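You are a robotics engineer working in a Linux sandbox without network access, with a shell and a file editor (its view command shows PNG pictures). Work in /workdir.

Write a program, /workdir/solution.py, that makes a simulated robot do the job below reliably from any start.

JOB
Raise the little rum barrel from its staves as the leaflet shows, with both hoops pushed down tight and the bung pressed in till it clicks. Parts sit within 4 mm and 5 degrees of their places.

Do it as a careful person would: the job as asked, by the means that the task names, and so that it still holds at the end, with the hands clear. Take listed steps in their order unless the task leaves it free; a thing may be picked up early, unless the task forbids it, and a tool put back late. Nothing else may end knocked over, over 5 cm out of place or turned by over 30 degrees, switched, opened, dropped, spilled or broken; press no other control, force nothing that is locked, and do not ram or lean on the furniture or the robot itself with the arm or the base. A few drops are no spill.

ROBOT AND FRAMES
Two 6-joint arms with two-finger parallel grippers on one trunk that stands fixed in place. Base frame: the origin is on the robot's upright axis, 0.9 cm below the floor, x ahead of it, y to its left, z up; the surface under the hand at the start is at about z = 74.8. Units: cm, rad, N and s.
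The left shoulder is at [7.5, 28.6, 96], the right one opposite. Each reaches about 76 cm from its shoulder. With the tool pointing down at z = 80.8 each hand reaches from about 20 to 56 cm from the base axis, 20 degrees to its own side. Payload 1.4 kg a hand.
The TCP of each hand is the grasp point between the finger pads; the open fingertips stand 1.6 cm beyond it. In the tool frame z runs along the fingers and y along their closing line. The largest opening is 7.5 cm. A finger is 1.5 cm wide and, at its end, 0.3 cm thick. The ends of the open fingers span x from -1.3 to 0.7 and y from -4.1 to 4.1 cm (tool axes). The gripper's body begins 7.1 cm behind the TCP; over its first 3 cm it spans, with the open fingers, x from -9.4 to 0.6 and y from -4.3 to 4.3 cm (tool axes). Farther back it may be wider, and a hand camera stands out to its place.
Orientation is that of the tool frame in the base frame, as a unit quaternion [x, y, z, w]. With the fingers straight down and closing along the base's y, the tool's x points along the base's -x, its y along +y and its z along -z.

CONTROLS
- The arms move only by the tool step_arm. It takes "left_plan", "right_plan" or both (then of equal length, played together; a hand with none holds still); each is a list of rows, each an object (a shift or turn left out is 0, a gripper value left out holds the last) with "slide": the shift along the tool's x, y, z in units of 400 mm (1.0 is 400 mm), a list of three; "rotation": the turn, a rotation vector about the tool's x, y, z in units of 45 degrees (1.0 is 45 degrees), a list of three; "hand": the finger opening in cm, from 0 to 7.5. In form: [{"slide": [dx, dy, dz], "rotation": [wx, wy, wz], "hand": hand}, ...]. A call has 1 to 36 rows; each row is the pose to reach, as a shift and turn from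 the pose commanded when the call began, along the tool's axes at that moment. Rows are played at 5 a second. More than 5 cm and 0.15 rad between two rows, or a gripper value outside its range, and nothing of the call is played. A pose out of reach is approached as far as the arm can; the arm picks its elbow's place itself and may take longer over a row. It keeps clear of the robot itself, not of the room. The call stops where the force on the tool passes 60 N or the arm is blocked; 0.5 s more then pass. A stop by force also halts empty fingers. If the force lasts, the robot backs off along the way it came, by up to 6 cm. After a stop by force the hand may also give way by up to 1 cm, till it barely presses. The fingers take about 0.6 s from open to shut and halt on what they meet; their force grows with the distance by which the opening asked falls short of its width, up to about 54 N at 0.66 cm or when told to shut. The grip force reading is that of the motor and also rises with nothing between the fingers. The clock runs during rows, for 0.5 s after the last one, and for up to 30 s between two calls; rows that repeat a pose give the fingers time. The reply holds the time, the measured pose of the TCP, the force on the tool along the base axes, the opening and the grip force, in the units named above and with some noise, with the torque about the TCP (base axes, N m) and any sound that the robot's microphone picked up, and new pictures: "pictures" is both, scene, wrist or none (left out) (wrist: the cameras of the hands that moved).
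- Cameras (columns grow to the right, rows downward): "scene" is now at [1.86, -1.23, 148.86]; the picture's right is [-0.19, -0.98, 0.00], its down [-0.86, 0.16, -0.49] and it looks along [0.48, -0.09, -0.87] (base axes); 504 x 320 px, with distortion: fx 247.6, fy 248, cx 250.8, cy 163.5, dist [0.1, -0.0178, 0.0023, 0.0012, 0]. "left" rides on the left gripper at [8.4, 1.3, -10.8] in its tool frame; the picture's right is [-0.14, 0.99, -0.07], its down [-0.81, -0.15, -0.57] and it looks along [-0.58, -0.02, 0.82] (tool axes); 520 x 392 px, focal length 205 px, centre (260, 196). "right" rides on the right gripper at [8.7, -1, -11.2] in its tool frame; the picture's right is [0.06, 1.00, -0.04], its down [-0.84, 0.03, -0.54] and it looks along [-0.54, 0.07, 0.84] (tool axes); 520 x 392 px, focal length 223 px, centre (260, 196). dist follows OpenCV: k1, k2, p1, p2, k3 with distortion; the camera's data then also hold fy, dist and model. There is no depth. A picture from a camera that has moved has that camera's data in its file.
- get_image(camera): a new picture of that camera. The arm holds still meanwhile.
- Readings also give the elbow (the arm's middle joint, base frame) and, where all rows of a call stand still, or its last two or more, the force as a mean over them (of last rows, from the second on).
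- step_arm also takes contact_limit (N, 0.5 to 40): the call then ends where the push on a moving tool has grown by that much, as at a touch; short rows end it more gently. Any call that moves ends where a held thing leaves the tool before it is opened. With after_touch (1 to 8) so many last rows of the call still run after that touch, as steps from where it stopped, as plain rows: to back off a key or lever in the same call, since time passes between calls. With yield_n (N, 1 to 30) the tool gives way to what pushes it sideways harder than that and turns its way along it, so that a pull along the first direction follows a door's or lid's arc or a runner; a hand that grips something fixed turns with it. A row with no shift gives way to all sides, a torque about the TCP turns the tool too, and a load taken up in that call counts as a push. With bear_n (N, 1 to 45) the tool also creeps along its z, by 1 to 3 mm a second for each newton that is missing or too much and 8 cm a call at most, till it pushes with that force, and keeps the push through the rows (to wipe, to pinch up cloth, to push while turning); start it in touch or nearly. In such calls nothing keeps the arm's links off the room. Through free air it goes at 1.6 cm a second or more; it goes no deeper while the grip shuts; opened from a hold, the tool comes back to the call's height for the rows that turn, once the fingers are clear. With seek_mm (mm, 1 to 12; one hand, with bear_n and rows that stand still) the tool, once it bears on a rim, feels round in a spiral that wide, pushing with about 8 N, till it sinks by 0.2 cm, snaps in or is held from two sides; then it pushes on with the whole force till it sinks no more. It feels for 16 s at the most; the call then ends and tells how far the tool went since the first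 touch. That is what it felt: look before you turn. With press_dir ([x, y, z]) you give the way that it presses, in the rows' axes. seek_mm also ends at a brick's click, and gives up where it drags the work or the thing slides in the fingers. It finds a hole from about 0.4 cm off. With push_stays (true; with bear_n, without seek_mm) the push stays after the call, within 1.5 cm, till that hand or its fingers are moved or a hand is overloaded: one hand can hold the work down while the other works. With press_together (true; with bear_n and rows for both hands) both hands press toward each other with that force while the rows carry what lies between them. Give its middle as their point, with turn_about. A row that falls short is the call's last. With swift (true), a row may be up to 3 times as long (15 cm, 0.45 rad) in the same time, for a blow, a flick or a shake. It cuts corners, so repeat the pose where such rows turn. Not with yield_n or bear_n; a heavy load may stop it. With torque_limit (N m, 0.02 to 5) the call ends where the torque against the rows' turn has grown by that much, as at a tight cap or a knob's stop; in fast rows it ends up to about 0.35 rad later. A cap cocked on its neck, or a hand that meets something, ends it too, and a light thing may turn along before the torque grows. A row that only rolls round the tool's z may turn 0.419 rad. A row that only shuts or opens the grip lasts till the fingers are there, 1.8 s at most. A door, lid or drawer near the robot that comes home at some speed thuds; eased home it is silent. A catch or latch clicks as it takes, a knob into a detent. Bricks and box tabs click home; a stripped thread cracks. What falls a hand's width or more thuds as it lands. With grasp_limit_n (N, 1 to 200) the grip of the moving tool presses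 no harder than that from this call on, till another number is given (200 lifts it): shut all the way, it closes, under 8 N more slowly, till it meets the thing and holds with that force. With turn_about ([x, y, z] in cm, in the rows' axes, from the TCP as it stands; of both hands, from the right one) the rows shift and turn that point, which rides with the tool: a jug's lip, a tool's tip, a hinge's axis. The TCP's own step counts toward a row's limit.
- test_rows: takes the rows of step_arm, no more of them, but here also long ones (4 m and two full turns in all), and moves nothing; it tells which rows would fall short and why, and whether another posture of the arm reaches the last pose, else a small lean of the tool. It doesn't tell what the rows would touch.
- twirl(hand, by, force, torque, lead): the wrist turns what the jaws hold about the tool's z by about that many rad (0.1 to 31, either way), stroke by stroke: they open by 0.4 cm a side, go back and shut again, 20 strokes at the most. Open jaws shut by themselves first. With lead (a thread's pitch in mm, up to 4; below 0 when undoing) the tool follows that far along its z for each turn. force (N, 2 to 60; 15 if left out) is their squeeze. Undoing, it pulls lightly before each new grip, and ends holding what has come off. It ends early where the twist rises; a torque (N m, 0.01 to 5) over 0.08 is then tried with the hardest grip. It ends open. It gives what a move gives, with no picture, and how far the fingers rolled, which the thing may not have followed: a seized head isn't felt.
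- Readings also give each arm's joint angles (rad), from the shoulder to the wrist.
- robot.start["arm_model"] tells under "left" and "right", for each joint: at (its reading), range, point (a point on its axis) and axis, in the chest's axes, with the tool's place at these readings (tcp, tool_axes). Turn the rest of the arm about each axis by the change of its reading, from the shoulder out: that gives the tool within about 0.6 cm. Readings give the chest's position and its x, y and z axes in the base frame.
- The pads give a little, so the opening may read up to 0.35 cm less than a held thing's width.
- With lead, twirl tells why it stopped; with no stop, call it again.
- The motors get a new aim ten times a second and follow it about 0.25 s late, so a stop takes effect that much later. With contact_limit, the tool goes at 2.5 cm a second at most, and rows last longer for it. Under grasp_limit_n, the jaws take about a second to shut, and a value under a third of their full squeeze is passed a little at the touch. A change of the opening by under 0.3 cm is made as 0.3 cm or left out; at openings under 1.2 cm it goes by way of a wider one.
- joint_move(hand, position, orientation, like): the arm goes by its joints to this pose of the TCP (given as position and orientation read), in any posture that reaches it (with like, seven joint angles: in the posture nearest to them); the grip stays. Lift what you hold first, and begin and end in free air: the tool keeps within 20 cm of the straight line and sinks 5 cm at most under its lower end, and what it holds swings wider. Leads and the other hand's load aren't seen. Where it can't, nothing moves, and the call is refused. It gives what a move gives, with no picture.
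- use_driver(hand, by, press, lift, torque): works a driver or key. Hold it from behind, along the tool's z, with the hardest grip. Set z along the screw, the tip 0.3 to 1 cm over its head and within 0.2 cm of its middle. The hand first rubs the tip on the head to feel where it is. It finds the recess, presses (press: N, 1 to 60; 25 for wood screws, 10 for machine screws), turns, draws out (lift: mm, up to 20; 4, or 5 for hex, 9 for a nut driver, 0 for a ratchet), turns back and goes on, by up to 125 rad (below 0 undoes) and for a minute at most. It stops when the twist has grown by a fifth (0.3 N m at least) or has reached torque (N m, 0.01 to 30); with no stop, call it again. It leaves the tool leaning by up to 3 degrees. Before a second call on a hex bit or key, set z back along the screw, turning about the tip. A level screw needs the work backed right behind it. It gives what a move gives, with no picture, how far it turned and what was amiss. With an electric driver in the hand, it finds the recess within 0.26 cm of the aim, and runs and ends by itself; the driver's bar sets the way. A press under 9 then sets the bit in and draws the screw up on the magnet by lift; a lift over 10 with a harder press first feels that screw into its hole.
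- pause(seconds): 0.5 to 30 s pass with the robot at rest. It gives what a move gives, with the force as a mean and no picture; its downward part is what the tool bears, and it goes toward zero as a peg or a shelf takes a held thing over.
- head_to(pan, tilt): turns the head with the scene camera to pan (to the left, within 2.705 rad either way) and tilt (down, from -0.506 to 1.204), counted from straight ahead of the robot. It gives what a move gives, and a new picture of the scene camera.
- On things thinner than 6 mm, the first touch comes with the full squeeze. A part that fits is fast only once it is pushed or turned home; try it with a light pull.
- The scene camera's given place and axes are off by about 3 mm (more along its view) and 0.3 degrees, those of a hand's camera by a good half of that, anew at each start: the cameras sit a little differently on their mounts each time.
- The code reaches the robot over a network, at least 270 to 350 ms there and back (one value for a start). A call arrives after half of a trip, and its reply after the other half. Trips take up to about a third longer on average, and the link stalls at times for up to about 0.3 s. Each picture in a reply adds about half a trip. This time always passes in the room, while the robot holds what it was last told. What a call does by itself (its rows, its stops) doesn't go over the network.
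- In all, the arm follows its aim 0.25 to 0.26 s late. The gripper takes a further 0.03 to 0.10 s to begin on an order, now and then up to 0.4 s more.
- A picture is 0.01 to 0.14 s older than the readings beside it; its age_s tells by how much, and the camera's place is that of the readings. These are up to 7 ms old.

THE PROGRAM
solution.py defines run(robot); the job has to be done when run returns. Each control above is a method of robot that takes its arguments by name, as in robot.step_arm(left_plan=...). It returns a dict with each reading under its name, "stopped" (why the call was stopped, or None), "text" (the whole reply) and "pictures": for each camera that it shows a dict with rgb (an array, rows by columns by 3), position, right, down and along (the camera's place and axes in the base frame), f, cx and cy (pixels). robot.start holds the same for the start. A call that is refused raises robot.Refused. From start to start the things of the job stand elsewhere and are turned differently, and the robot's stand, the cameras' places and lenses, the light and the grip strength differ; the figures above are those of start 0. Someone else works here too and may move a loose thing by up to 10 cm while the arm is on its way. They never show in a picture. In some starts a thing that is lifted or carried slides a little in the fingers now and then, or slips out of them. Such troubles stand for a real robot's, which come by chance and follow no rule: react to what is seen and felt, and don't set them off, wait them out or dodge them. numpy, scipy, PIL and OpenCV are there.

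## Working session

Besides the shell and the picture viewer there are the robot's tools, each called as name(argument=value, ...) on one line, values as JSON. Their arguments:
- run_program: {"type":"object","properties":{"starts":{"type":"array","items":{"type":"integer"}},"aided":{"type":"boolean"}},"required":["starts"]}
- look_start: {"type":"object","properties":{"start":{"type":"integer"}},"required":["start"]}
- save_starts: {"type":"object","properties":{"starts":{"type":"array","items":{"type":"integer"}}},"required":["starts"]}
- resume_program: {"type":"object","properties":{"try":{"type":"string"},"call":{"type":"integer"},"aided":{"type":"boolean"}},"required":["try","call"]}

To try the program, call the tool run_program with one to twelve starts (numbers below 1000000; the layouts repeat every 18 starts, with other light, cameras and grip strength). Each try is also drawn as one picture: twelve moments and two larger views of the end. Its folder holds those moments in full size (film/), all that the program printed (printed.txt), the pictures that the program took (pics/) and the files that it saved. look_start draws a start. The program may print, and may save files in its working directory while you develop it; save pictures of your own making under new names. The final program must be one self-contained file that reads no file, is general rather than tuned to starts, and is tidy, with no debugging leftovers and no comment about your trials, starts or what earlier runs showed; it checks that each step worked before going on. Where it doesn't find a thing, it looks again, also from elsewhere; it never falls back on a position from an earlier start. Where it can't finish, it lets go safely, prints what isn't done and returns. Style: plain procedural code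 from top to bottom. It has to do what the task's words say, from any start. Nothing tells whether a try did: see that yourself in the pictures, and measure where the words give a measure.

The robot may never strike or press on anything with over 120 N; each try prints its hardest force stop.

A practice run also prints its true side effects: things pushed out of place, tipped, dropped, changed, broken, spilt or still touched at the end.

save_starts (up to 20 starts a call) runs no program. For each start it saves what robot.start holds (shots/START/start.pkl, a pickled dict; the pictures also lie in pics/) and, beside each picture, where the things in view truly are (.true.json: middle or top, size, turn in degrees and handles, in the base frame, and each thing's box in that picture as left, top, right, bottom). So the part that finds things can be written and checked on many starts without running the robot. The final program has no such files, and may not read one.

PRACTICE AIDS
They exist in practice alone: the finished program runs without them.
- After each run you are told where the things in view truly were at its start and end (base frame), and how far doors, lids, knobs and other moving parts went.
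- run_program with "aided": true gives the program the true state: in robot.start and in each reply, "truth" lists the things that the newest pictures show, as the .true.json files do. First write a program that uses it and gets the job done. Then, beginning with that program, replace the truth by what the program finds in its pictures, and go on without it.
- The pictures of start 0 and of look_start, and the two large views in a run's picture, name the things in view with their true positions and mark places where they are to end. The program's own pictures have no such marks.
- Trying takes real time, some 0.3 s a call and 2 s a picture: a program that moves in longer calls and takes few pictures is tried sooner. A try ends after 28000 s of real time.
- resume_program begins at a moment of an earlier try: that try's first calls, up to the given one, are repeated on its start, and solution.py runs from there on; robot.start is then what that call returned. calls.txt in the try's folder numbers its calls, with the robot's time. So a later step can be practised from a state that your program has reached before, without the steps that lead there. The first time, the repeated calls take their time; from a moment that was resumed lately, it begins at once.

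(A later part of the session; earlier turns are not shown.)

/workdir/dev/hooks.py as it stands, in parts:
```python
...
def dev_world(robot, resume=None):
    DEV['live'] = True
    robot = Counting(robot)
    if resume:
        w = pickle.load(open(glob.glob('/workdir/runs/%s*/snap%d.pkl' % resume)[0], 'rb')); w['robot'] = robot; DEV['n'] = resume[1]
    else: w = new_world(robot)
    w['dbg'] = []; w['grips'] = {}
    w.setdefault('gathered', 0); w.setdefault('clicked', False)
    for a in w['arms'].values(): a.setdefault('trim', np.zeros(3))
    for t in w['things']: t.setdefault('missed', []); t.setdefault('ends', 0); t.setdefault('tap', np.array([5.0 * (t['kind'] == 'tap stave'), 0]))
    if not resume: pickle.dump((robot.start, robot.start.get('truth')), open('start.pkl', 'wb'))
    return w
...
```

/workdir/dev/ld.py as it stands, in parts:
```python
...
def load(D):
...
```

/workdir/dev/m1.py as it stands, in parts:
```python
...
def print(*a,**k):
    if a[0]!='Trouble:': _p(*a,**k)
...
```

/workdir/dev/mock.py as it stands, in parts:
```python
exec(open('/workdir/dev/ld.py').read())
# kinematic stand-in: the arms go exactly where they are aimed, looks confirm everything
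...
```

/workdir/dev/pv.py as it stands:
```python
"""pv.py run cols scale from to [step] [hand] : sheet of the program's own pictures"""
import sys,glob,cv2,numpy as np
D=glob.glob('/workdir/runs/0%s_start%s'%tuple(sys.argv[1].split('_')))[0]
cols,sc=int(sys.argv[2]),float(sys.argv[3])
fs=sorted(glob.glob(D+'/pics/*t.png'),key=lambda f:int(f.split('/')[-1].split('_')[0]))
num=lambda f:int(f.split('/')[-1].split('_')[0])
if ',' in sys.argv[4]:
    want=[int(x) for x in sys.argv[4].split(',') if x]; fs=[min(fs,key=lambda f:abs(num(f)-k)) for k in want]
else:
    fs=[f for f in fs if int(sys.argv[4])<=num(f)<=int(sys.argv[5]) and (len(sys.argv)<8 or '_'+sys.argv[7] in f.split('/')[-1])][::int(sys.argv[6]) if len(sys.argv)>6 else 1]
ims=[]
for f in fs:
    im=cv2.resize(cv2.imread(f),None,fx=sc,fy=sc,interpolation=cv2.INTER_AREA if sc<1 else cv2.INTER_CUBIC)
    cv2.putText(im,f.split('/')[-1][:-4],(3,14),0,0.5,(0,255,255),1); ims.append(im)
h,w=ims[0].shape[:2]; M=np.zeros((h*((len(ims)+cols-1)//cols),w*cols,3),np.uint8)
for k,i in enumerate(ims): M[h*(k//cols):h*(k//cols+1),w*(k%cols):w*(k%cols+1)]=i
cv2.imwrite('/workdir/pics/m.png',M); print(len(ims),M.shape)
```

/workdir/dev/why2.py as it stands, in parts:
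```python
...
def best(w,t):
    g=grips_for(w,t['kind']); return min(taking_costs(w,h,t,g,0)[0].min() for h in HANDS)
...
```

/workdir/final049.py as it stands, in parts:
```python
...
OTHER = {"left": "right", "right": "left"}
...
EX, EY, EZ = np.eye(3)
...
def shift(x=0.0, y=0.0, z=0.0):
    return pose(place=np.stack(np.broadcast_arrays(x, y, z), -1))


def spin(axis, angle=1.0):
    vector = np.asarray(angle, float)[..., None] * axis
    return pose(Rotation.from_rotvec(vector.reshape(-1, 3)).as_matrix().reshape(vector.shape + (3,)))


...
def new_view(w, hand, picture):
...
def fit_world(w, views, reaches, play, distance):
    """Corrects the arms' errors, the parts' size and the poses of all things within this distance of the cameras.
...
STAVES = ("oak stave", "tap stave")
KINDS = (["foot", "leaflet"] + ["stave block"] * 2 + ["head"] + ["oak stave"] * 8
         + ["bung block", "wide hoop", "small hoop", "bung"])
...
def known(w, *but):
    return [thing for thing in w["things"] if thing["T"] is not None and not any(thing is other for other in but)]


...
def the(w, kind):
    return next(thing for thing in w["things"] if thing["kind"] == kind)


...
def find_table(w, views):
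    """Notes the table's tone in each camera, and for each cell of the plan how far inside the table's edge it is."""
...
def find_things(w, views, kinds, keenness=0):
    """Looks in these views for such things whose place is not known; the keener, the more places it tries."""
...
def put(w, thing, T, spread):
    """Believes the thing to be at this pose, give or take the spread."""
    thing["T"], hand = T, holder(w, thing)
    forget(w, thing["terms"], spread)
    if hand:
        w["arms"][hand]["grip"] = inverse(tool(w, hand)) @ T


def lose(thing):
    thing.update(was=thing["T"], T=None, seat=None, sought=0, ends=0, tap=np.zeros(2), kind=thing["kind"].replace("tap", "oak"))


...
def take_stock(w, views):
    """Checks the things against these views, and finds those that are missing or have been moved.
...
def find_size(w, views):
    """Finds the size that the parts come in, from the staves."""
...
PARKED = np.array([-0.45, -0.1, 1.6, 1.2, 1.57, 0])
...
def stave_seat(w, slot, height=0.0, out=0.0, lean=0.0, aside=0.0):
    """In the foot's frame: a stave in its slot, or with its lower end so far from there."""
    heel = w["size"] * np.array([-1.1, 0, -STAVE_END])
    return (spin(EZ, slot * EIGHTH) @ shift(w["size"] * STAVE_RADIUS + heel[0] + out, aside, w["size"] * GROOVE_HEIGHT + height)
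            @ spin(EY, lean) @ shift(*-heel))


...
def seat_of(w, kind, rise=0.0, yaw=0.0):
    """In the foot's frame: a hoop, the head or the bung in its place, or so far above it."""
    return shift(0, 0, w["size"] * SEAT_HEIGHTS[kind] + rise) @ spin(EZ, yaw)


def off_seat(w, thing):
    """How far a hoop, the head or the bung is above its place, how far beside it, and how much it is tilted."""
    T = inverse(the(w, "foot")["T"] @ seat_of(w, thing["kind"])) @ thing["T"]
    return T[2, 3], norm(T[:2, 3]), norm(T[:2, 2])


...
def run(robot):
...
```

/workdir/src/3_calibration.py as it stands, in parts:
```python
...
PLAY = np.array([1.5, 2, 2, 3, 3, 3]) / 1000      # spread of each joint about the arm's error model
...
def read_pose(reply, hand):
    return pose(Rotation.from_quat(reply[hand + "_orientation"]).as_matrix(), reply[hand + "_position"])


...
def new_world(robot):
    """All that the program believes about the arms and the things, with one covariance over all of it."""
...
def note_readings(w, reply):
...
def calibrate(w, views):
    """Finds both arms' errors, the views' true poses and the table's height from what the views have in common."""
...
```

```bash
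cd /workdir; python - <<'EOF'
import json,glob,cv2,numpy as np
ims=[]
for s in [126,130]+list(range(140,158)):
    for f in sorted(glob.glob(f'shots/{s}/pics/*.true.json')):
        J=json.load(open(f)); J=J if isinstance(J,list) else J.get('things')
        for t in J:
            if t['name']=='barrel bung' and s in(126,130,144,148): print(s,f[-16:],t)
EOF
python dev/pv.py 49_126 3 1 22,24,26,28,1465,1528
```

```text
126 0_left.true.json {'name': 'barrel bung', 'centre': [26.5, -44.4, 76.3], 'size': [2.7, 2.7, 3.0], 'yaw': 42.0, 'tilt': 0, 'foot_top_z': [74.8, 77.8]}
126 _right.true.json {'name': 'barrel bung', 'centre': [26.5, -44.4, 76.3], 'size': [2.7, 2.7, 3.0], 'yaw': 42.0, 'tilt': 0, 'foot_top_z': [74.8, 77.8], 'box': [45, 2, 82, 34]}
126 _scene.true.json {'name': 'barrel bung', 'centre': [26.5, -44.4, 76.3], 'size': [2.7, 2.7, 3.0], 'yaw': 42.0, 'tilt': 0, 'foot_top_z': [74.8, 77.8], 'box': [317, 135, 325, 144]}
130 0_left.true.json {'name': 'barrel bung', 'centre': [44.4, -21.1, 75.2], 'size': [2.4, 2.4, 2.7], 'yaw': -138.0, 'tilt': 0, 'foot_top_z': [73.9, 76.6]}
130 _right.true.json {'name': 'barrel bung', 'centre': [44.4, -21.1, 75.2], 'size': [2.4, 2.4, 2.7], 'yaw': -138.0, 'tilt': 0, 'foot_top_z': [73.9, 76.6], 'box': [342, 201, 358, 218]}
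130 _scene.true.json {'name': 'barrel bung', 'centre': [44.4, -21.1, 75.2], 'size': [2.4, 2.4, 2.7], 'yaw': -138.0, 'tilt': 0, 'foot_top_z': [73.9, 76.6], 'box': [350, 164, 358, 170]}
144 0_left.true.json {'name': 'barrel bung', 'centre': [26.5, -44.4, 76.3], 'size': [2.7, 2.7, 3.0], 'yaw': 42.0, 'tilt': 0, 'foot_top_z': [74.8, 77.8]}
144 _right.true.json {'name': 'barrel bung', 'centre': [26.5, -44.4, 76.3], 'size': [2.7, 2.7, 3.0], 'yaw': 42.0, 'tilt': 0, 'foot_top_z': [74.8, 77.8], 'box': [59, 24, 93, 54]}
144 _scene.true.json {'name': 'barrel bung', 'centre': [26.5, -44.4, 76.3], 'size': [2.7, 2.7, 3.0], 'yaw': 42.0, 'tilt': 0, 'foot_top_z': [74.8, 77.8], 'box': [320, 158, 328, 167]}
148 0_left.true.json {'name': 'barrel bung', 'centre': [44.4, -21.1, 75.2], 'size': [2.4, 2.4, 2.7], 'yaw': -138.0, 'tilt': 0, 'foot_top_z': [73.9, 76.6], 'box': [0, 200, 18, 216]}
148 _right.true.json {'name': 'barrel bung', 'centre': [44.4, -21.1, 75.2], 'size': [2.4, 2.4, 2.7], 'yaw': -138.0, 'tilt': 0, 'foot_top_z': [73.9, 76.6], 'box': [361, 168, 379, 185]}
148 _scene.true.json {'name': 'barrel bung', 'centre': [44.4, -21.1, 75.2], 'size': [2.4, 2.4, 2.7], 'yaw': -138.0, 'tilt': 0, 'foot_top_z': [73.9, 76.6], 'box': [331, 167, 340, 175]}
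6 (784, 1560, 3)
```

View /workdir/pics/m.png

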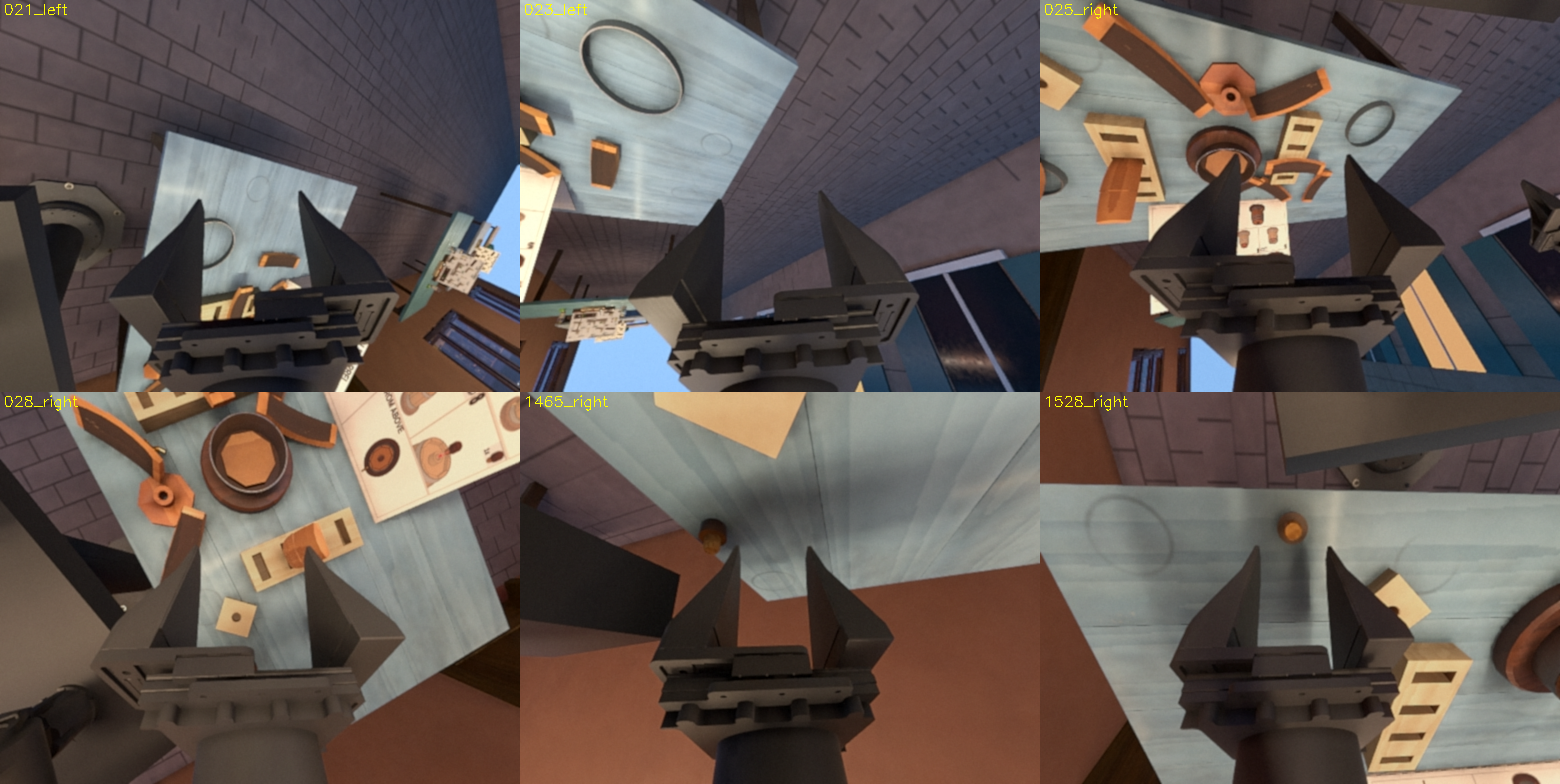

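```bash
cd /workdir && cat > dev/t2.py <<'EOF'
import json,glob,cv2,numpy as np,sys
name=sys.argv[1]; ims=[]; best={}
for f in glob.glob('shots/*/pics/*.true.json')+glob.glob('runs/0[34]*/pics/0[0-3]?_*t.true.json'):
    s=int(f.split('/')[1].split('start')[-1].split('_')[0])
    J=json.load(open(f)); J=J if isinstance(J,list) else J.get('things')
    for t in J:
        if t['name']==name and 'box' in t:
            l,u,r,b=t['box']
            if min(l,u)>2 and r<515 and b<(175 if 'scene' not in f and 130<l<400 else 310):
                sc=min(r-l,b-u)
                if sc>best.get(s,(0,))[0]: best[s]=(sc,f,t)
for s in sorted(best,key=lambda s:(s%18,s)):
    _,f,t=best[s]; l,u,r,b=t['box']; n=int(max(r-l,b-u)*1.1)+2
    im=cv2.imread(f.replace('.true.json','.png'))
    if im is None: continue
    im=cv2.resize(cv2.getRectSubPix(im,(n,n),((l+r)/2,(u+b)/2)),(96,96),interpolation=cv2.INTER_CUBIC)
    im=(255*(im/255.)**0.75).astype(np.uint8)
    cv2.putText(im,'%d:%d t%d'%(s%18,s,t['tilt']),(1,10),0,0.38,(0,0,255),1); ims.append(im)
C=16; M=np.zeros((96*((len(ims)+C-1)//C),96*C,3),np.uint8)
for k,i in enumerate(ims): M[96*(k//C):96*(k//C+1),96*(k%C):96*(k%C+1)]=i
cv2.imwrite('pics/m.png',M); print(len(ims))
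EOF
python dev/t2.py "barrel bung"
```

```text
44
```

View /workdir/pics/m.png

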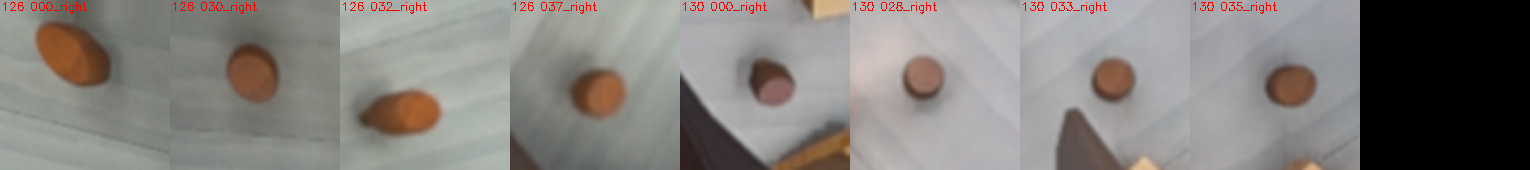

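```bash
cd /workdir && cat > dev/cr.py <<'EOF'
"""cr.py size_cm px cols run:x,y,z:from:to[:step] ... : crops round a place, by the cameras' read poses"""
import sys,glob,json,cv2,numpy as np
cm,px,C=float(sys.argv[1]),int(sys.argv[2]),int(sys.argv[3]); ims=[]
num=lambda f:int(f.split('/')[-1].split('_')[0])
for a in sys.argv[4:]:
    run,p,lo,hi,*st=a.split(':'); p=np.array(p.split(','),float); got=[]
    for f in sorted(glob.glob('/workdir/runs/0%s_start%s/pics/*t.json'%tuple(run.split('_'))),key=num):
        if not int(lo)<=num(f)<=int(hi): continue
        J=json.load(open(f)); c=np.array([J['right'],J['down'],J['along']])@(p-J['position'])
        u,v=c[:2]/c[2]*J['f']+[260,196]
        if c[2]<3 or c[2]>42 or not(10<u<510 and 10<v<380) or (v>230 and 130<u<400): continue
        n=int(cm*J['f']/c[2]); im=cv2.resize(cv2.getRectSubPix(cv2.imread(f[:-4]+'png'),(n,n),(u,v)),(px,px),interpolation=cv2.INTER_CUBIC)
        im=(255*(im/255.)**0.8).astype(np.uint8); cv2.putText(im,run[3:]+' '+f.split('/')[-1][:-5],(1,10),0,0.38,(0,0,255),1); got.append(im)
    ims+=got[::int(st[0]) if st else 1]
M=np.zeros((px*((len(ims)+C-1)//C),px*C,3),np.uint8)
for k,i in enumerate(ims): M[px*(k//C):px*(k//C+1),px*(k%C):px*(k%C+1)]=i
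cv2.imwrite('/workdir/pics/m.png',M); print(len(ims))
EOF
python dev/cr.py 10 170 9 49_126:26.5,-44.4,76.3:0:38 49_130:44.4,-21.1,75.2:0:38
```

```text
8
```

View /workdir/pics/m.png

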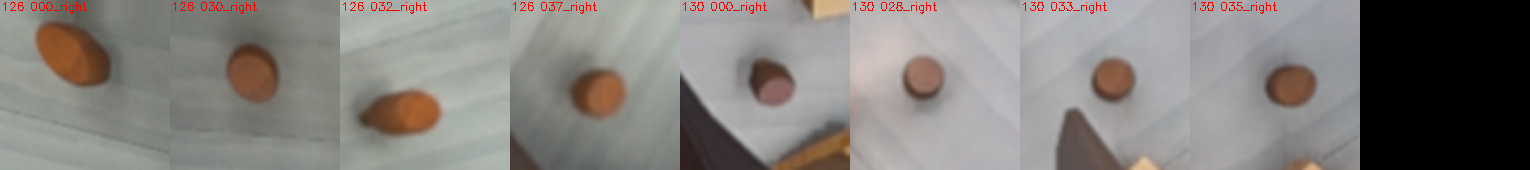

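```bash
cd /workdir && python dev/cr.py 16 110 14 49_126:26.5,-44.4,76.3:39:1470:3 49_130:44.4,-21.1,75.2:39:1560:4
```

```text
74
```

View /workdir/pics/m.png

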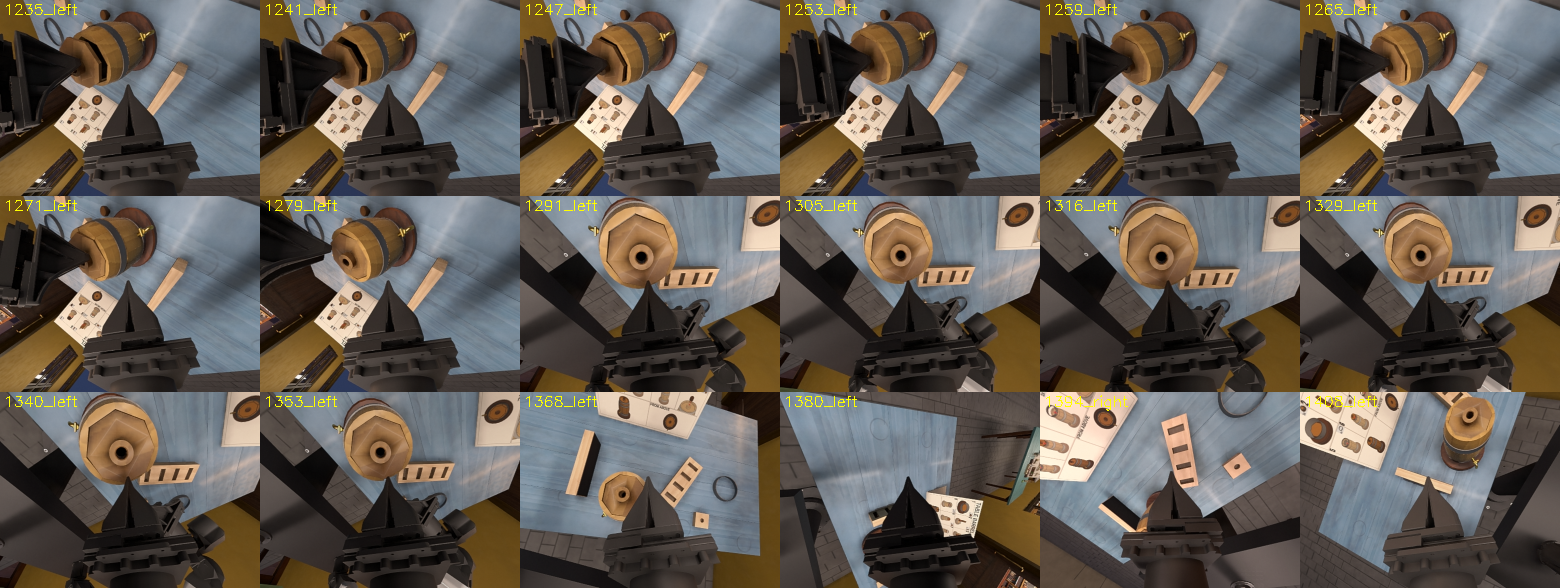

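```bash
cd /workdir && python dev/pv.py 49_135 6 0.5 1230 1420 4
```

```text
18 (588, 1560, 3)
```

View /workdir/pics/m.png

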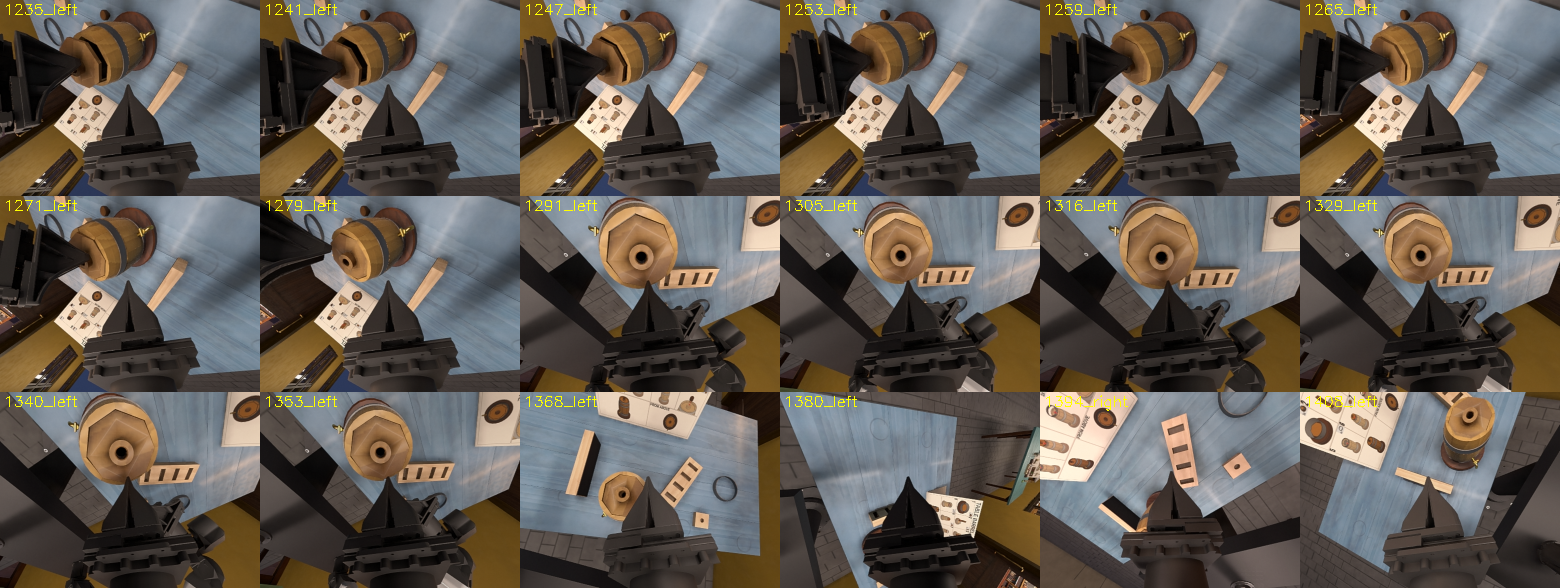

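```bash
cd /workdir && python dev/cr.py 18 255 6 49_135:39.1,11.9,92:1233:1282:2 49_135:39.1,11.9,92:1290:1292 49_135:39.1,11.9,92:1352:1354; ls runs/049_start135/pics | grep png | sed 's/.png//;s/_left/l/;s/_right/r/' | sort -n | awk '$1+0>1205 && $1+0<1362' | tr '\n' ' '
```

```text
19
1208r 1211r 1214r 1219r 1221r 1223r 1225r 1228r 1235l 1236r 1238l 1239r 1241l 1242r 1244l 1245r 1247l 1248r 1250l 1251r 1253l 1254r 1256l 1257r 1259l 1260r 1262l 1263r 1265l 1266r 1268l 1269r 1271l 1272r 1274l 1275r 1279l 1280r 1288l 1289r 1291l 1292r 1294l 1295r 1305l 1306r 1313l 1314r 1316l 1317r 1319l 1320r 1329l 1330r 1337l 1338r 1340l 1341r 1343l 1344r 1353l 1354r 1361l 
```

View /workdir/pics/m.png

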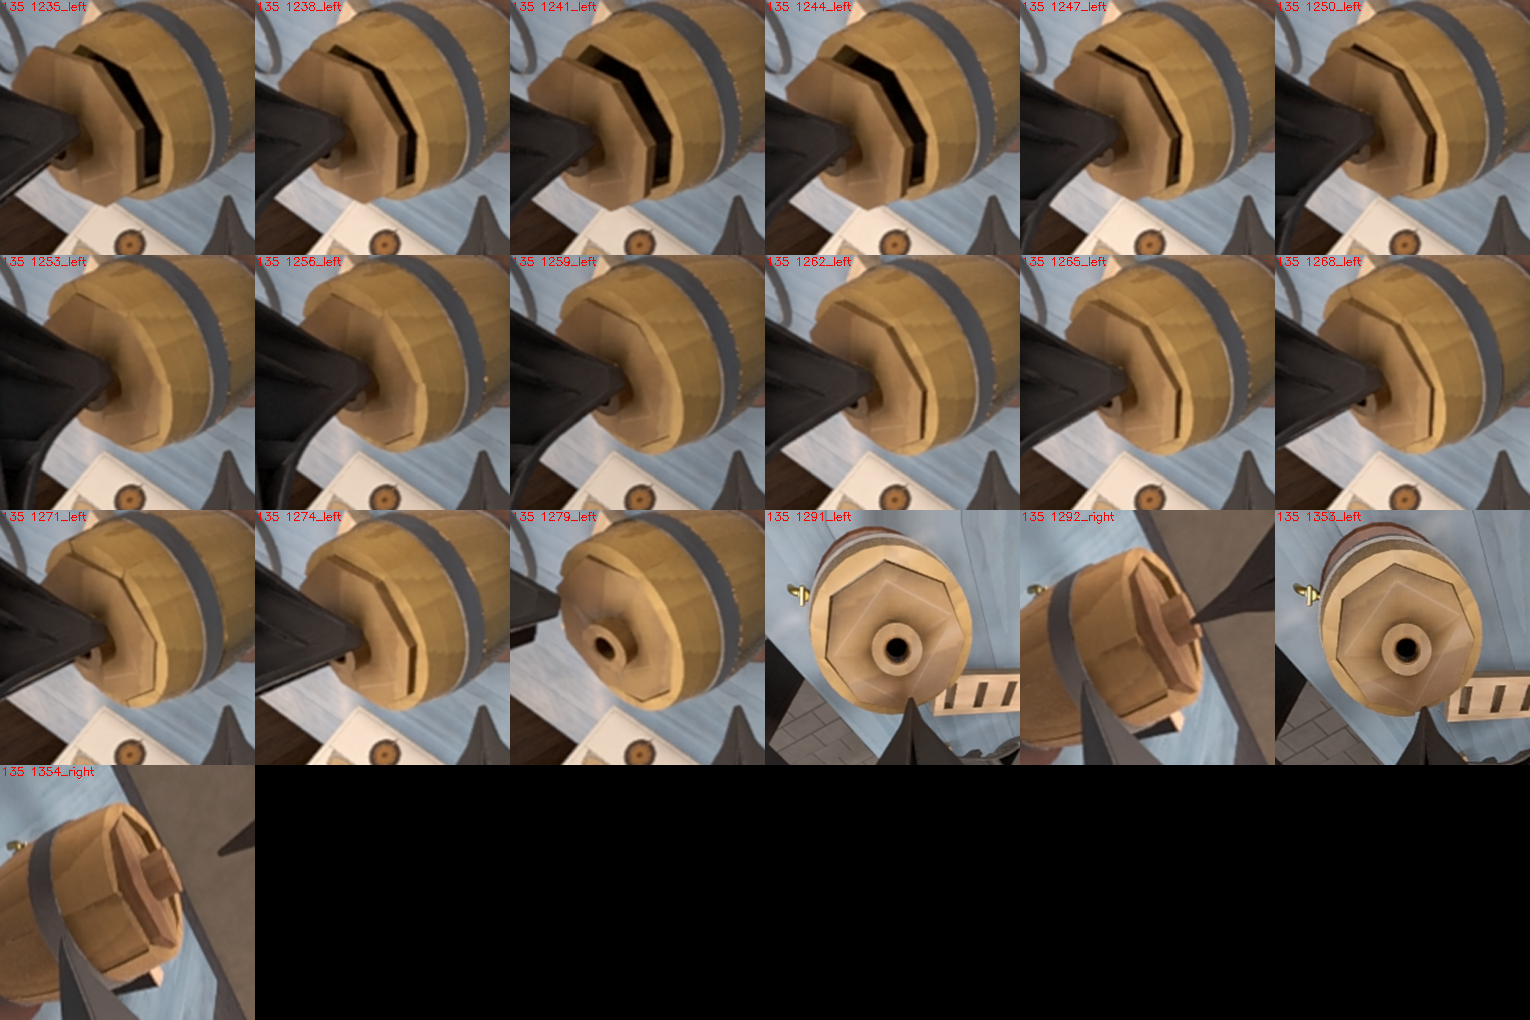

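```bash
cd /workdir && python dev/cr.py 36 190 8 49_128:55,0,75.5:25:520:3
```

```text
23
```

View /workdir/pics/m.png

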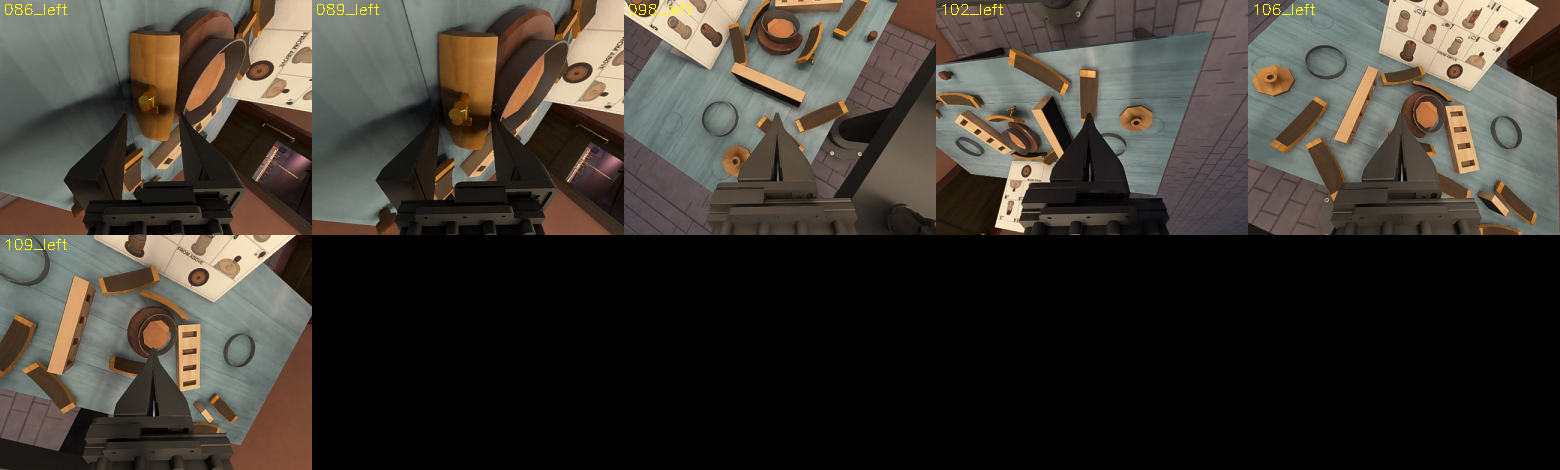

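```bash
cd /workdir; grep -l "foot slipped" runs/*/log.txt runs/*/printed.txt
```

```text
runs/039_start19/log.txt
runs/039_start19/printed.txt
runs/049_start128/printed.txt
```

```bash
cd /workdir; ls runs/049_start128/pics | grep png | sed 's/.png//;s/_left/l/;s/_right/r/' | sort -n | awk '$1+0>75 && $1+0<125' | tr '\n' ' '; echo; ls runs/049_start127/pics | grep png | sed 's/.png//;s/_left/l/;s/_right/r/' | sort -n | awk '$1+0>1440 && $1+0<1700' | tr '\n' ' '; python dev/pv.py 49_128 5 0.6 86 112 1; cp pics/m.png pics/m2.png; python dev/cr.py 16 190 8 49_127:45.3,-4.6,95:1480:1700:3
```

```text
076l 084l 086l 089l 098l 102l 106l 109l 113l 116l 120l 123l 
1441r 1443l 1444r 1446l 1447r 1449l 1450r 1452l 1453r 1455l 1456r 1458l 1459r 1463l 1464r 1473l 1474r 1476l 1477r 1479l 1480r 1490l 1491r 1499l 1500r 1502l 1503r 1505l 1506r 1508l 1509r 1511l 1512r 1514l 1515r 1524l 1525r 1532l 1533r 1535l 1536r 1538l 1539r 1541l 1542r 1544l 1545r 1556l 1557r 1565r 1568l 1569r 1571l 1572r 1574l 1575r 1577l 1578r 1581r 1584l 1585r 1593l 1594r 1596l 1597r 1599l 1600r 1602l 1603r 1605l 1606r 1608l 1609r 1611l 1612r 1614l 1615r 1617l 1618r 1622l 1623r 1630l 1631r 1633l 1634r 1636l 1637r 1661l 1662r 1664l 1665r 1667l 1668r 1670l 1671r 1673l 1674r 1694l 1697l 6 (470, 1560, 3)
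22
```

View /workdir/pics/m2.png

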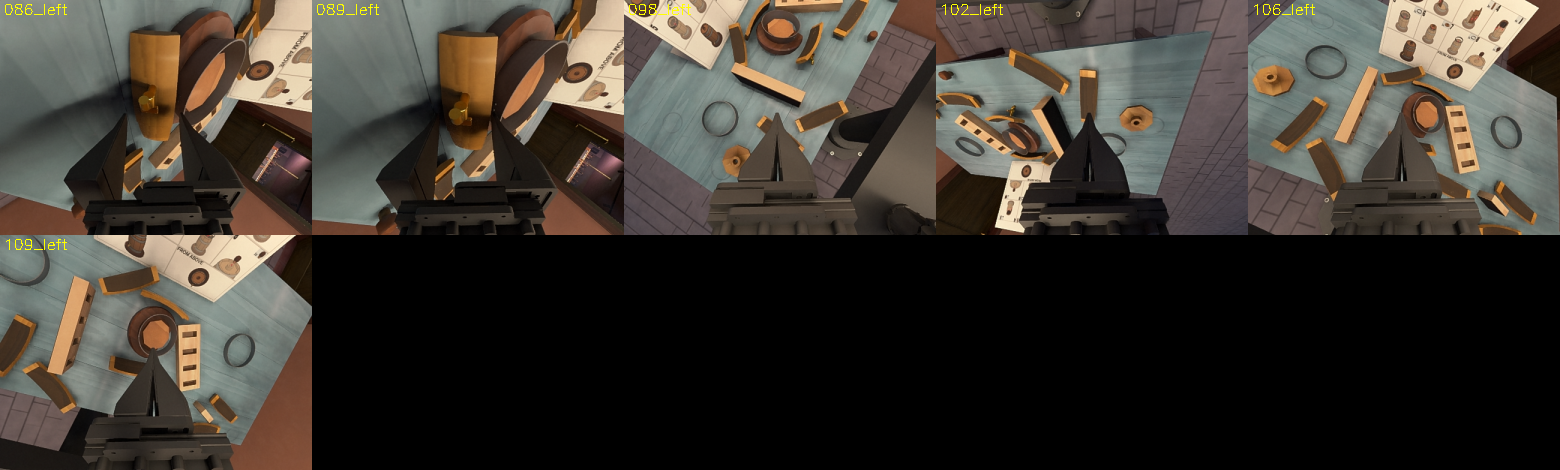

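View /workdir/pics/m.png

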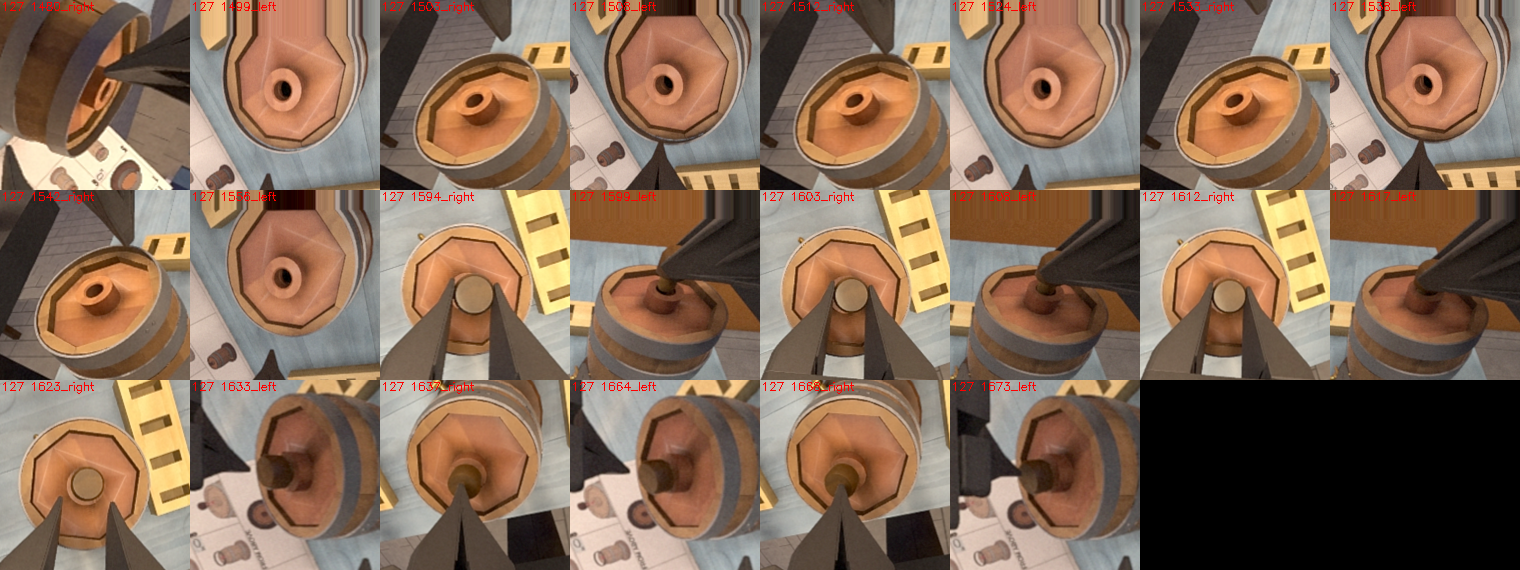

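```bash
cd /workdir; ls -d runs/04[2-9]_start* | sed 's/_start.*//' | uniq -c | tr '\n' ' '; echo; cat runs/04[3-9]_start*/printed.txt | grep Trouble | uniq | sed 's/[0-9.]\+/N/g;s/left\|right/X/g' | cut -c1-110 | sort | uniq -c | sort -rn | head -40; for d in runs/04[678]_start*; do awk -v d=${d:5} '/SNAP step head/{on=1} /SNAP step small/{on=0} on&&/off seat head/{s=s" "$5} on&&/press head/{s=s" P"} on&&/TROUBLE/{s=s" T"} END{if(s)print d,s}' $d/log.txt | cut -c1-200; done; cat dev/r3.py
```

```text
      1 runs/042       1 runs/043      12 runs/044       1 runs/045      12 runs/046       8 runs/047      12 runs/048      12 runs/049 
     28 Trouble: the X hand stayed N cm off its aim
     16 Trouble: the X hand missed its grip on the oak stave
     16 Trouble: no hand could take the oak stave as it lay
     14 Trouble: the oak stave slipped out of the X hand
     13 Trouble: the oak stave is not where it was thought to be
      7 Trouble: the X arm was stopped: stopped in row N (X hand): the arm was blocked (hand on something outside); th
      6 Trouble: the X arm was stopped: out of reach
      5 Trouble: the foot's rivets were not to be seen
      5 Trouble: the foot is not where it was thought to be
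      5 Trouble: the bung is not where it was thought to be
      5 Trouble: the bung did not find its hole
      5 Trouble: the X arm was stopped: stopped in row N (X hand): the force on the tool passed its limit at N N (the 
      4 Trouble: the head would not go in
      4 Trouble: out of the X arm's reach
      4 Trouble: no oak stave was found
      3 Trouble: the wide hoop is not where it was thought to be
      3 Trouble: the head is not where it was thought to be
      2 Trouble: the small hoop is not where it was thought to be
      2 Trouble: the oak stave does not stand in its slot
      2 Trouble: the head slipped out of the X hand
      2 Trouble: the bung did not click home
      2 Trouble: the X arm was stopped: stopped in row N (X hand): the held thing X the tool; the commanded pose is no
      2 Trouble: no tap stave was found
      2 Trouble: no hand can bring the oak stave to its place
      2 Trouble: no foot was found
      2 Trouble: no bung was found
      1 Trouble: the tap stave is not where it was thought to be
      1 Trouble: the small hoop slipped out of the X hand
      1 Trouble: the foot slipped out of the X hand
      1 Trouble: the X hand missed its grip on the tap stave
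      1 Trouble: the X hand missed its grip on the bung
      1 Trouble: no small hoop was found
      1 Trouble: no hand could take the tap stave as it lay
      1 Trouble: no hand can bring the tap stave to its place
      1 Trouble: no hand can bring the bung to its place
      1 Trouble: matmul: Input operand N does not have enough dimensions (has N, gufunc core with signature (n?,k),(k,
      1 Trouble: 'NoneType' object is not subscriptable
046_start100  -16.43 1.53 0.65 0.47 0.04 -0.03 -0.03 -0.03 -0.03 -0.02 0.04 0.03
046_start102  -15.54 1.20 0.54 0.43 0.12 0.02 0.02 0.02 0.02 0.03 0.07 0.01
046_start106  -16.38 1.33 0.61 0.43 0.18 -0.01 -0.01 -0.01 -0.01 -0.00 0.02 -0.00
046_start92  -16.98 1.81 1.53 0.78 0.27 0.01 0.01 0.01 0.01 0.03 0.08 0.02
046_start93  -16.27 1.83 0.79 0.46 0.18 -0.01 -0.01 -0.01 -0.01 0.01 -0.01 0.01
046_start94  -15.49 1.54 0.66 0.50 0.18 0.04 0.04 0.04 0.04 0.04 0.03 0.03
046_start97  -15.27 1.40 0.74 0.62 0.27 0.09 0.09 0.09 0.09 0.06 0.07 0.06
046_start98  -16.27 1.72 0.62 0.48 0.19 0.03 0.03 0.03 0.03 0.03 0.05 0.03
046_start99  -16.57 1.86 1.86 1.76 1.57 1.53 1.53 1.48 1.48 1.46 1.46 1.44 1.58 1.57 0.92 P 0.89 0.07
048_start109  -17.46 1.40 0.66 0.55 0.16 0.06 0.06 0.06 0.06 0.09 0.12 0.03
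048_start110  -16.67 1.59 0.65 0.44 0.14 0.06 0.06 0.06 0.06 0.02 -0.02 0.03
048_start111  -16.54 1.36 0.62 0.47 0.16 0.04 0.04 0.04 0.04 0.06 0.05 0.04
048_start112  -15.60 1.66 1.62 1.53 1.45 1.40 1.40 1.42 1.42 1.41 1.41 1.39 1.41 1.45 -0.01
048_start114  -16.89 1.08 0.68 0.55 0.19 0.03 0.03 0.03 0.03 0.07 0.07 0.04
048_start115  -16.15 1.17 0.57 0.46 0.13 0.00 0.00 0.00 0.00 0.01 0.07 0.01
048_start116  -15.70 1.66 0.68 0.51 0.19 0.05 0.05 0.05 0.05 -0.01 -0.04 -0.04
048_start119  -16.19 1.81 1.71 0.56 0.18 0.01 0.01 0.01 0.01 0.00 0.01 0.01
048_start120  -15.88 1.35 0.76 0.49 0.20 0.01 0.01 0.01 0.01 0.03 0.03 0.03
048_start122  -17.71 T -17.65 1.90 0.72 0.43 0.10 -0.01 -0.01 -0.01 -0.01 -0.03 -0.07 0.00
048_start123  -16.35 1.81 1.82 0.83 0.26 0.07 0.07 0.07 0.07 0.08 0.11 0.07
def run(robot):
    global the, BARREL_TOP
    w = dev_world(robot); DEV['bench'] = True
    try:
        get_bearings(w)
        head, foot = the(w, 'head'), the(w, 'foot')
        places = free_places(w, head, np.array([0., 0.]))
        far = lambda T: min(abs(norm(T[:2, 3] - arm_root(h)[:2]) - 40) for h in HANDS) + 0.3 * abs(T[1, 3] + 5)
        say('head', head['T'][:3, 3], far(head['T']), np.array(sorted(far(T) for T in places))[:5])
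        real_the = the
        the = lambda w, kind: real_the(w, 'head' if kind == 'foot' else kind)
        SEAT_HEIGHTS['bung'] -= SEAT_HEIGHTS['head']; SEAT_HEIGHTS['head'] = 0; BARREL_TOP = 2.0
        any(attempt(w, insert_bung) for _ in range(2)); dev_bung(w, 'right')
        for _ in range(3):
            if not w['clicked']:
                attempt(w, drive_bung); dev_bung(w, 'right'); off_seat(w, the(w, 'bung'))
        snap(w, 'end')
    except Exception:
        say(traceback.format_exc())
```

```bash
cd /workdir && cat > dev/pr.py <<'EOF'
exec(open('/workdir/dev/ld.py').read())
import json,copy
def _num(f): return int(f.split('/')[-1].split('_')[0])
def pr_views(w,run,lo,hi,op=0,park=True):
    V=[]
    for f in sorted(glob.glob('/workdir/runs/0%s_start%s/pics/*t.json'%tuple(run.split('_'))),key=_num):
        if not lo<=_num(f)<=hi: continue
        h=f[:-5].split('_')[-1]; p=json.load(open(f)); p['rgb']=cv2.imread(f[:-4]+'png')[...,::-1]
        w['arms'][h]['opening']=op[h] if isinstance(op,dict) else op
        if park: w['arms'][OTHER[h]]['read']=PARKED.copy()
        note_readings(w,dict(text='',pictures={h:p})); V.append(new_view(w,h,p)|{'call':_num(f)})
    return V
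def pr_world(run):
    c='/tmp/pr%s.pkl'%run
    if not os.path.exists(c):
        D='/workdir/runs/0%s_start%s/'%tuple(run.split('_')); st=dict(text='',pictures={})
        if os.path.exists(D+'start.pkl'): st=pickle.load(open(D+'start.pkl','rb'))[0]
        else: st=pickle.load(open('/workdir/shots/%s/start.pkl'%run.split('_')[1],'rb'))
        w=new_world(types.SimpleNamespace(start=st)); w['dbg']=[]; w['robot']=None
        V=pr_views(w,run,1,50,7.5)[:18]; calibrate(w,V); find_table(w,V); find_size(w,V); find_things(w,V,KINDS); take_stock(w,V)
        pickle.dump((w,V),open(c,'wb'))
    return pickle.load(open(c,'rb'))
def pr_barrel(w,V,x,y,yaw,upto=('wide hoop','head','small hoop')):
    F=shift(x,y,w['table'])@spin(EZ,np.radians(yaw-90)); sp=[.01]*3+[.2]*3
    put(w,the(w,'foot'),F,sp); the(w,'foot')['seat']='foot'
    for k,t in enumerate(sorted([t for t in w['things'] if t['kind'] in STAVES],key=lambda t:t['kind']!='tap stave')): put(w,t,F@stave_seat(w,k),sp); t['seat']=k
    for k in upto: put(w,the(w,k),F@seat_of(w,k),sp); the(w,k)['seat']=k
    fit_world(w,V,(8,4,2),PLAY,60)
EOF
cat > dev/t2.py <<'EOF'
exec(open('/workdir/dev/pr.py').read())
w,_=pr_world('49_127'); V=pr_views(w,'49_127',1690,1760); print([v['call'] for v in V])
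pr_barrel(w,V,45.2,-4.5,103,('wide hoop','head','small hoop','bung')); b=the(w,'bung'); b['seat']=None
print([(t['kind'][:4],int(100*t['support']),int(t['shown'])) for t in known(w)]); off_seat(w,b)
lose(b)
for k in range(3):
    w['dbg']=[]; find_things(w,V,['bung'],k); print(np.array(w['dbg'][0][1])[:3] if w['dbg'] else None, b['T'] is not None and b['T'][:3,3])
EOF
```

```text
(no output)
```

save_starts(starts=[127,128,135])

```text
shots/127: start.pkl, pics/000_scene.true.json, pics/000_right.true.json, pics/000_left.true.json
shots/128: start.pkl, pics/000_scene.true.json, pics/000_right.true.json, pics/000_left.true.json
shots/135: start.pkl, pics/000_scene.true.json, pics/000_right.true.json, pics/000_left.true.json
```

```bash
cd /workdir && python dev/t2.py
```

```text
[1694, 1697, 1700, 1703, 1706, 1710, 1713, 1718, 1721, 1724, 1727, 1730, 1733, 1736, 1741, 1744, 1747, 1750, 1753, 1756, 1759]
[('foot', 83, 1144), ('leaf', 0, 0), ('stav', 6, 1491), ('stav', 89, 717), ('head', 80, 150), ('oak ', 55, 230), ('oak ', 40, 298), ('oak ', 51, 178), ('oak ', 47, 148), ('oak ', 62, 157), ('oak ', 77, 200), ('oak ', 81, 205), ('tap ', 84, 182), ('bung', 93, 283), ('wide', 85, 388), ('smal', 79, 582), ('bung', 64, 137)]
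0   off seat bung 0.09 [ 0.03 -0.1 ] [-0.14 -0.17] 0.65
[[0.41 0.25 0.  ]
 [0.35 0.28 0.  ]
 [0.31 0.22 0.  ]] False
[[0.42 0.33 0.  ]
 [0.47 0.3  0.  ]
 [0.43 0.29 0.  ]] False
[[0.56 0.38 0.  ]
 [0.52 0.3  0.  ]
 [0.48 0.25 0.  ]] False
```

```bash
cd /workdir && for d in runs/04[3-8]_start*; do awk -v d=${d:5} '/SNAP step/{st=$4" "$5} /TROUBLE (the foot is not|no foot|the head slip|the small hoop slip|the .* hoop is not|the head is not)/{print d,st,substr($0,1,150)}' $d/log.txt; done | cut -c1-210; grep -h "stayed" runs/048*/log.txt | grep TROUBLE | sed 's/.*its aim//' | sort | uniq -c | cut -c1-150
```

```text
044_start79 foot real 49 TROUBLE the head slipped out of the left hand 13 ['attempt', 'ready_foot', 'place_foot', 'move_part', 'set_down', 'fetch', 'pick_up', 'take', 'lift
044_start82 foot real 56 TROUBLE the foot is not where it was thought to be 5 ['attempt', 'ready_foot', 'place_foot', 'slide_foot', 'confirm']
044_start82 foot real 121 TROUBLE no foot was found 3 ['attempt', 'recover', 'look_around']
044_start82 foot real 186 TROUBLE no foot was found 3 ['attempt', 'recover', 'look_around']
044_start82 foot real 248 TROUBLE no foot was found 3 ['attempt', 'recover', 'look_around']
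044_start82 foot real 313 TROUBLE no foot was found 3 ['attempt', 'recover', 'look_around']
044_start82 foot real 379 TROUBLE no foot was found 3 ['attempt', 'recover', 'look_around']
044_start82 foot real 444 TROUBLE no foot was found 3 ['attempt', 'recover', 'look_around']
044_start82 foot real 509 TROUBLE no foot was found 3 ['attempt', 'recover', 'look_around']
044_start83 wide hoop 865 TROUBLE the wide hoop is not where it was thought to be 8 ['attempt', 'fit_hoop', 'bring', 'fetch', 'pick_up', 'take', 'approach', 'confirm']
045_start82  206 TROUBLE the foot is not where it was thought to be 6 ['attempt', 'place_foot', 'slide_foot', 'approach', 'confirm', 'give_up_on']
046_start91 foot real 135 TROUBLE the foot is not where it was thought to be 6 ['attempt', 'ready_foot', 'find_rivets', 'band_view', 'confirm', 'give_up_on']
046_start91 foot real 229 TROUBLE the head is not where it was thought to be 11 ['attempt', 'ready_foot', 'place_foot', 'move_part', 'set_down', 'fetch', 'pick_up', 'take',
046_start93 foot real 85 TROUBLE the foot is not where it was thought to be 6 ['attempt', 'ready_foot', 'find_rivets', 'band_view', 'confirm', 'give_up_on']
046_start94 foot real 108 TROUBLE the foot is not where it was thought to be 6 ['attempt', 'ready_foot', 'find_rivets', 'band_view', 'confirm', 'give_up_on']
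046_start97 wide hoop 1113 TROUBLE the wide hoop is not where it was thought to be 5 ['attempt', 'fit_hoop', 'find_on_barrel', 'confirm', 'give_up_on']
047_start76  165 TROUBLE the head is not where it was thought to be 5 ['attempt', 'drive_bung', 'take_posts', 'confirm', 'give_up_on']
048_start111 small hoop 1585 TROUBLE the small hoop is not where it was thought to be 9 ['attempt', 'fit_hoop', 'bring', 'fetch', 'pick_up', 'take', 'approach', 'confirm', 'g
048_start114 small hoop 1206 TROUBLE the small hoop is not where it was thought to be 6 ['attempt', 'fit_hoop', 'press', 'find_on_barrel', 'confirm', 'give_up_on']
048_start119 small hoop 1216 TROUBLE the small hoop slipped out of the left hand 11 ['attempt', 'fit_hoop', 'bring', 'fetch', 'pick_up', 'take', 'lift', 'glide', 'follow', 'p
048_start122 head real 1304 TROUBLE the head slipped out of the right hand 11 ['attempt', 'fit_head', 'bring', 'fetch', 'pick_up', 'take', 'lift', 'glide', 'follow', 'play_r
     11  4 ['attempt', 'fit_hoop', 'press', 'steer']
      1  6 ['attempt', 'raise_stave', 'bring', 'fetch', 'pass_on', 'steer']
      1  8 ['attempt', 'raise_stave', 'bring', 'fetch', 'pick_up', 'take', 'approach', 'steer']
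```

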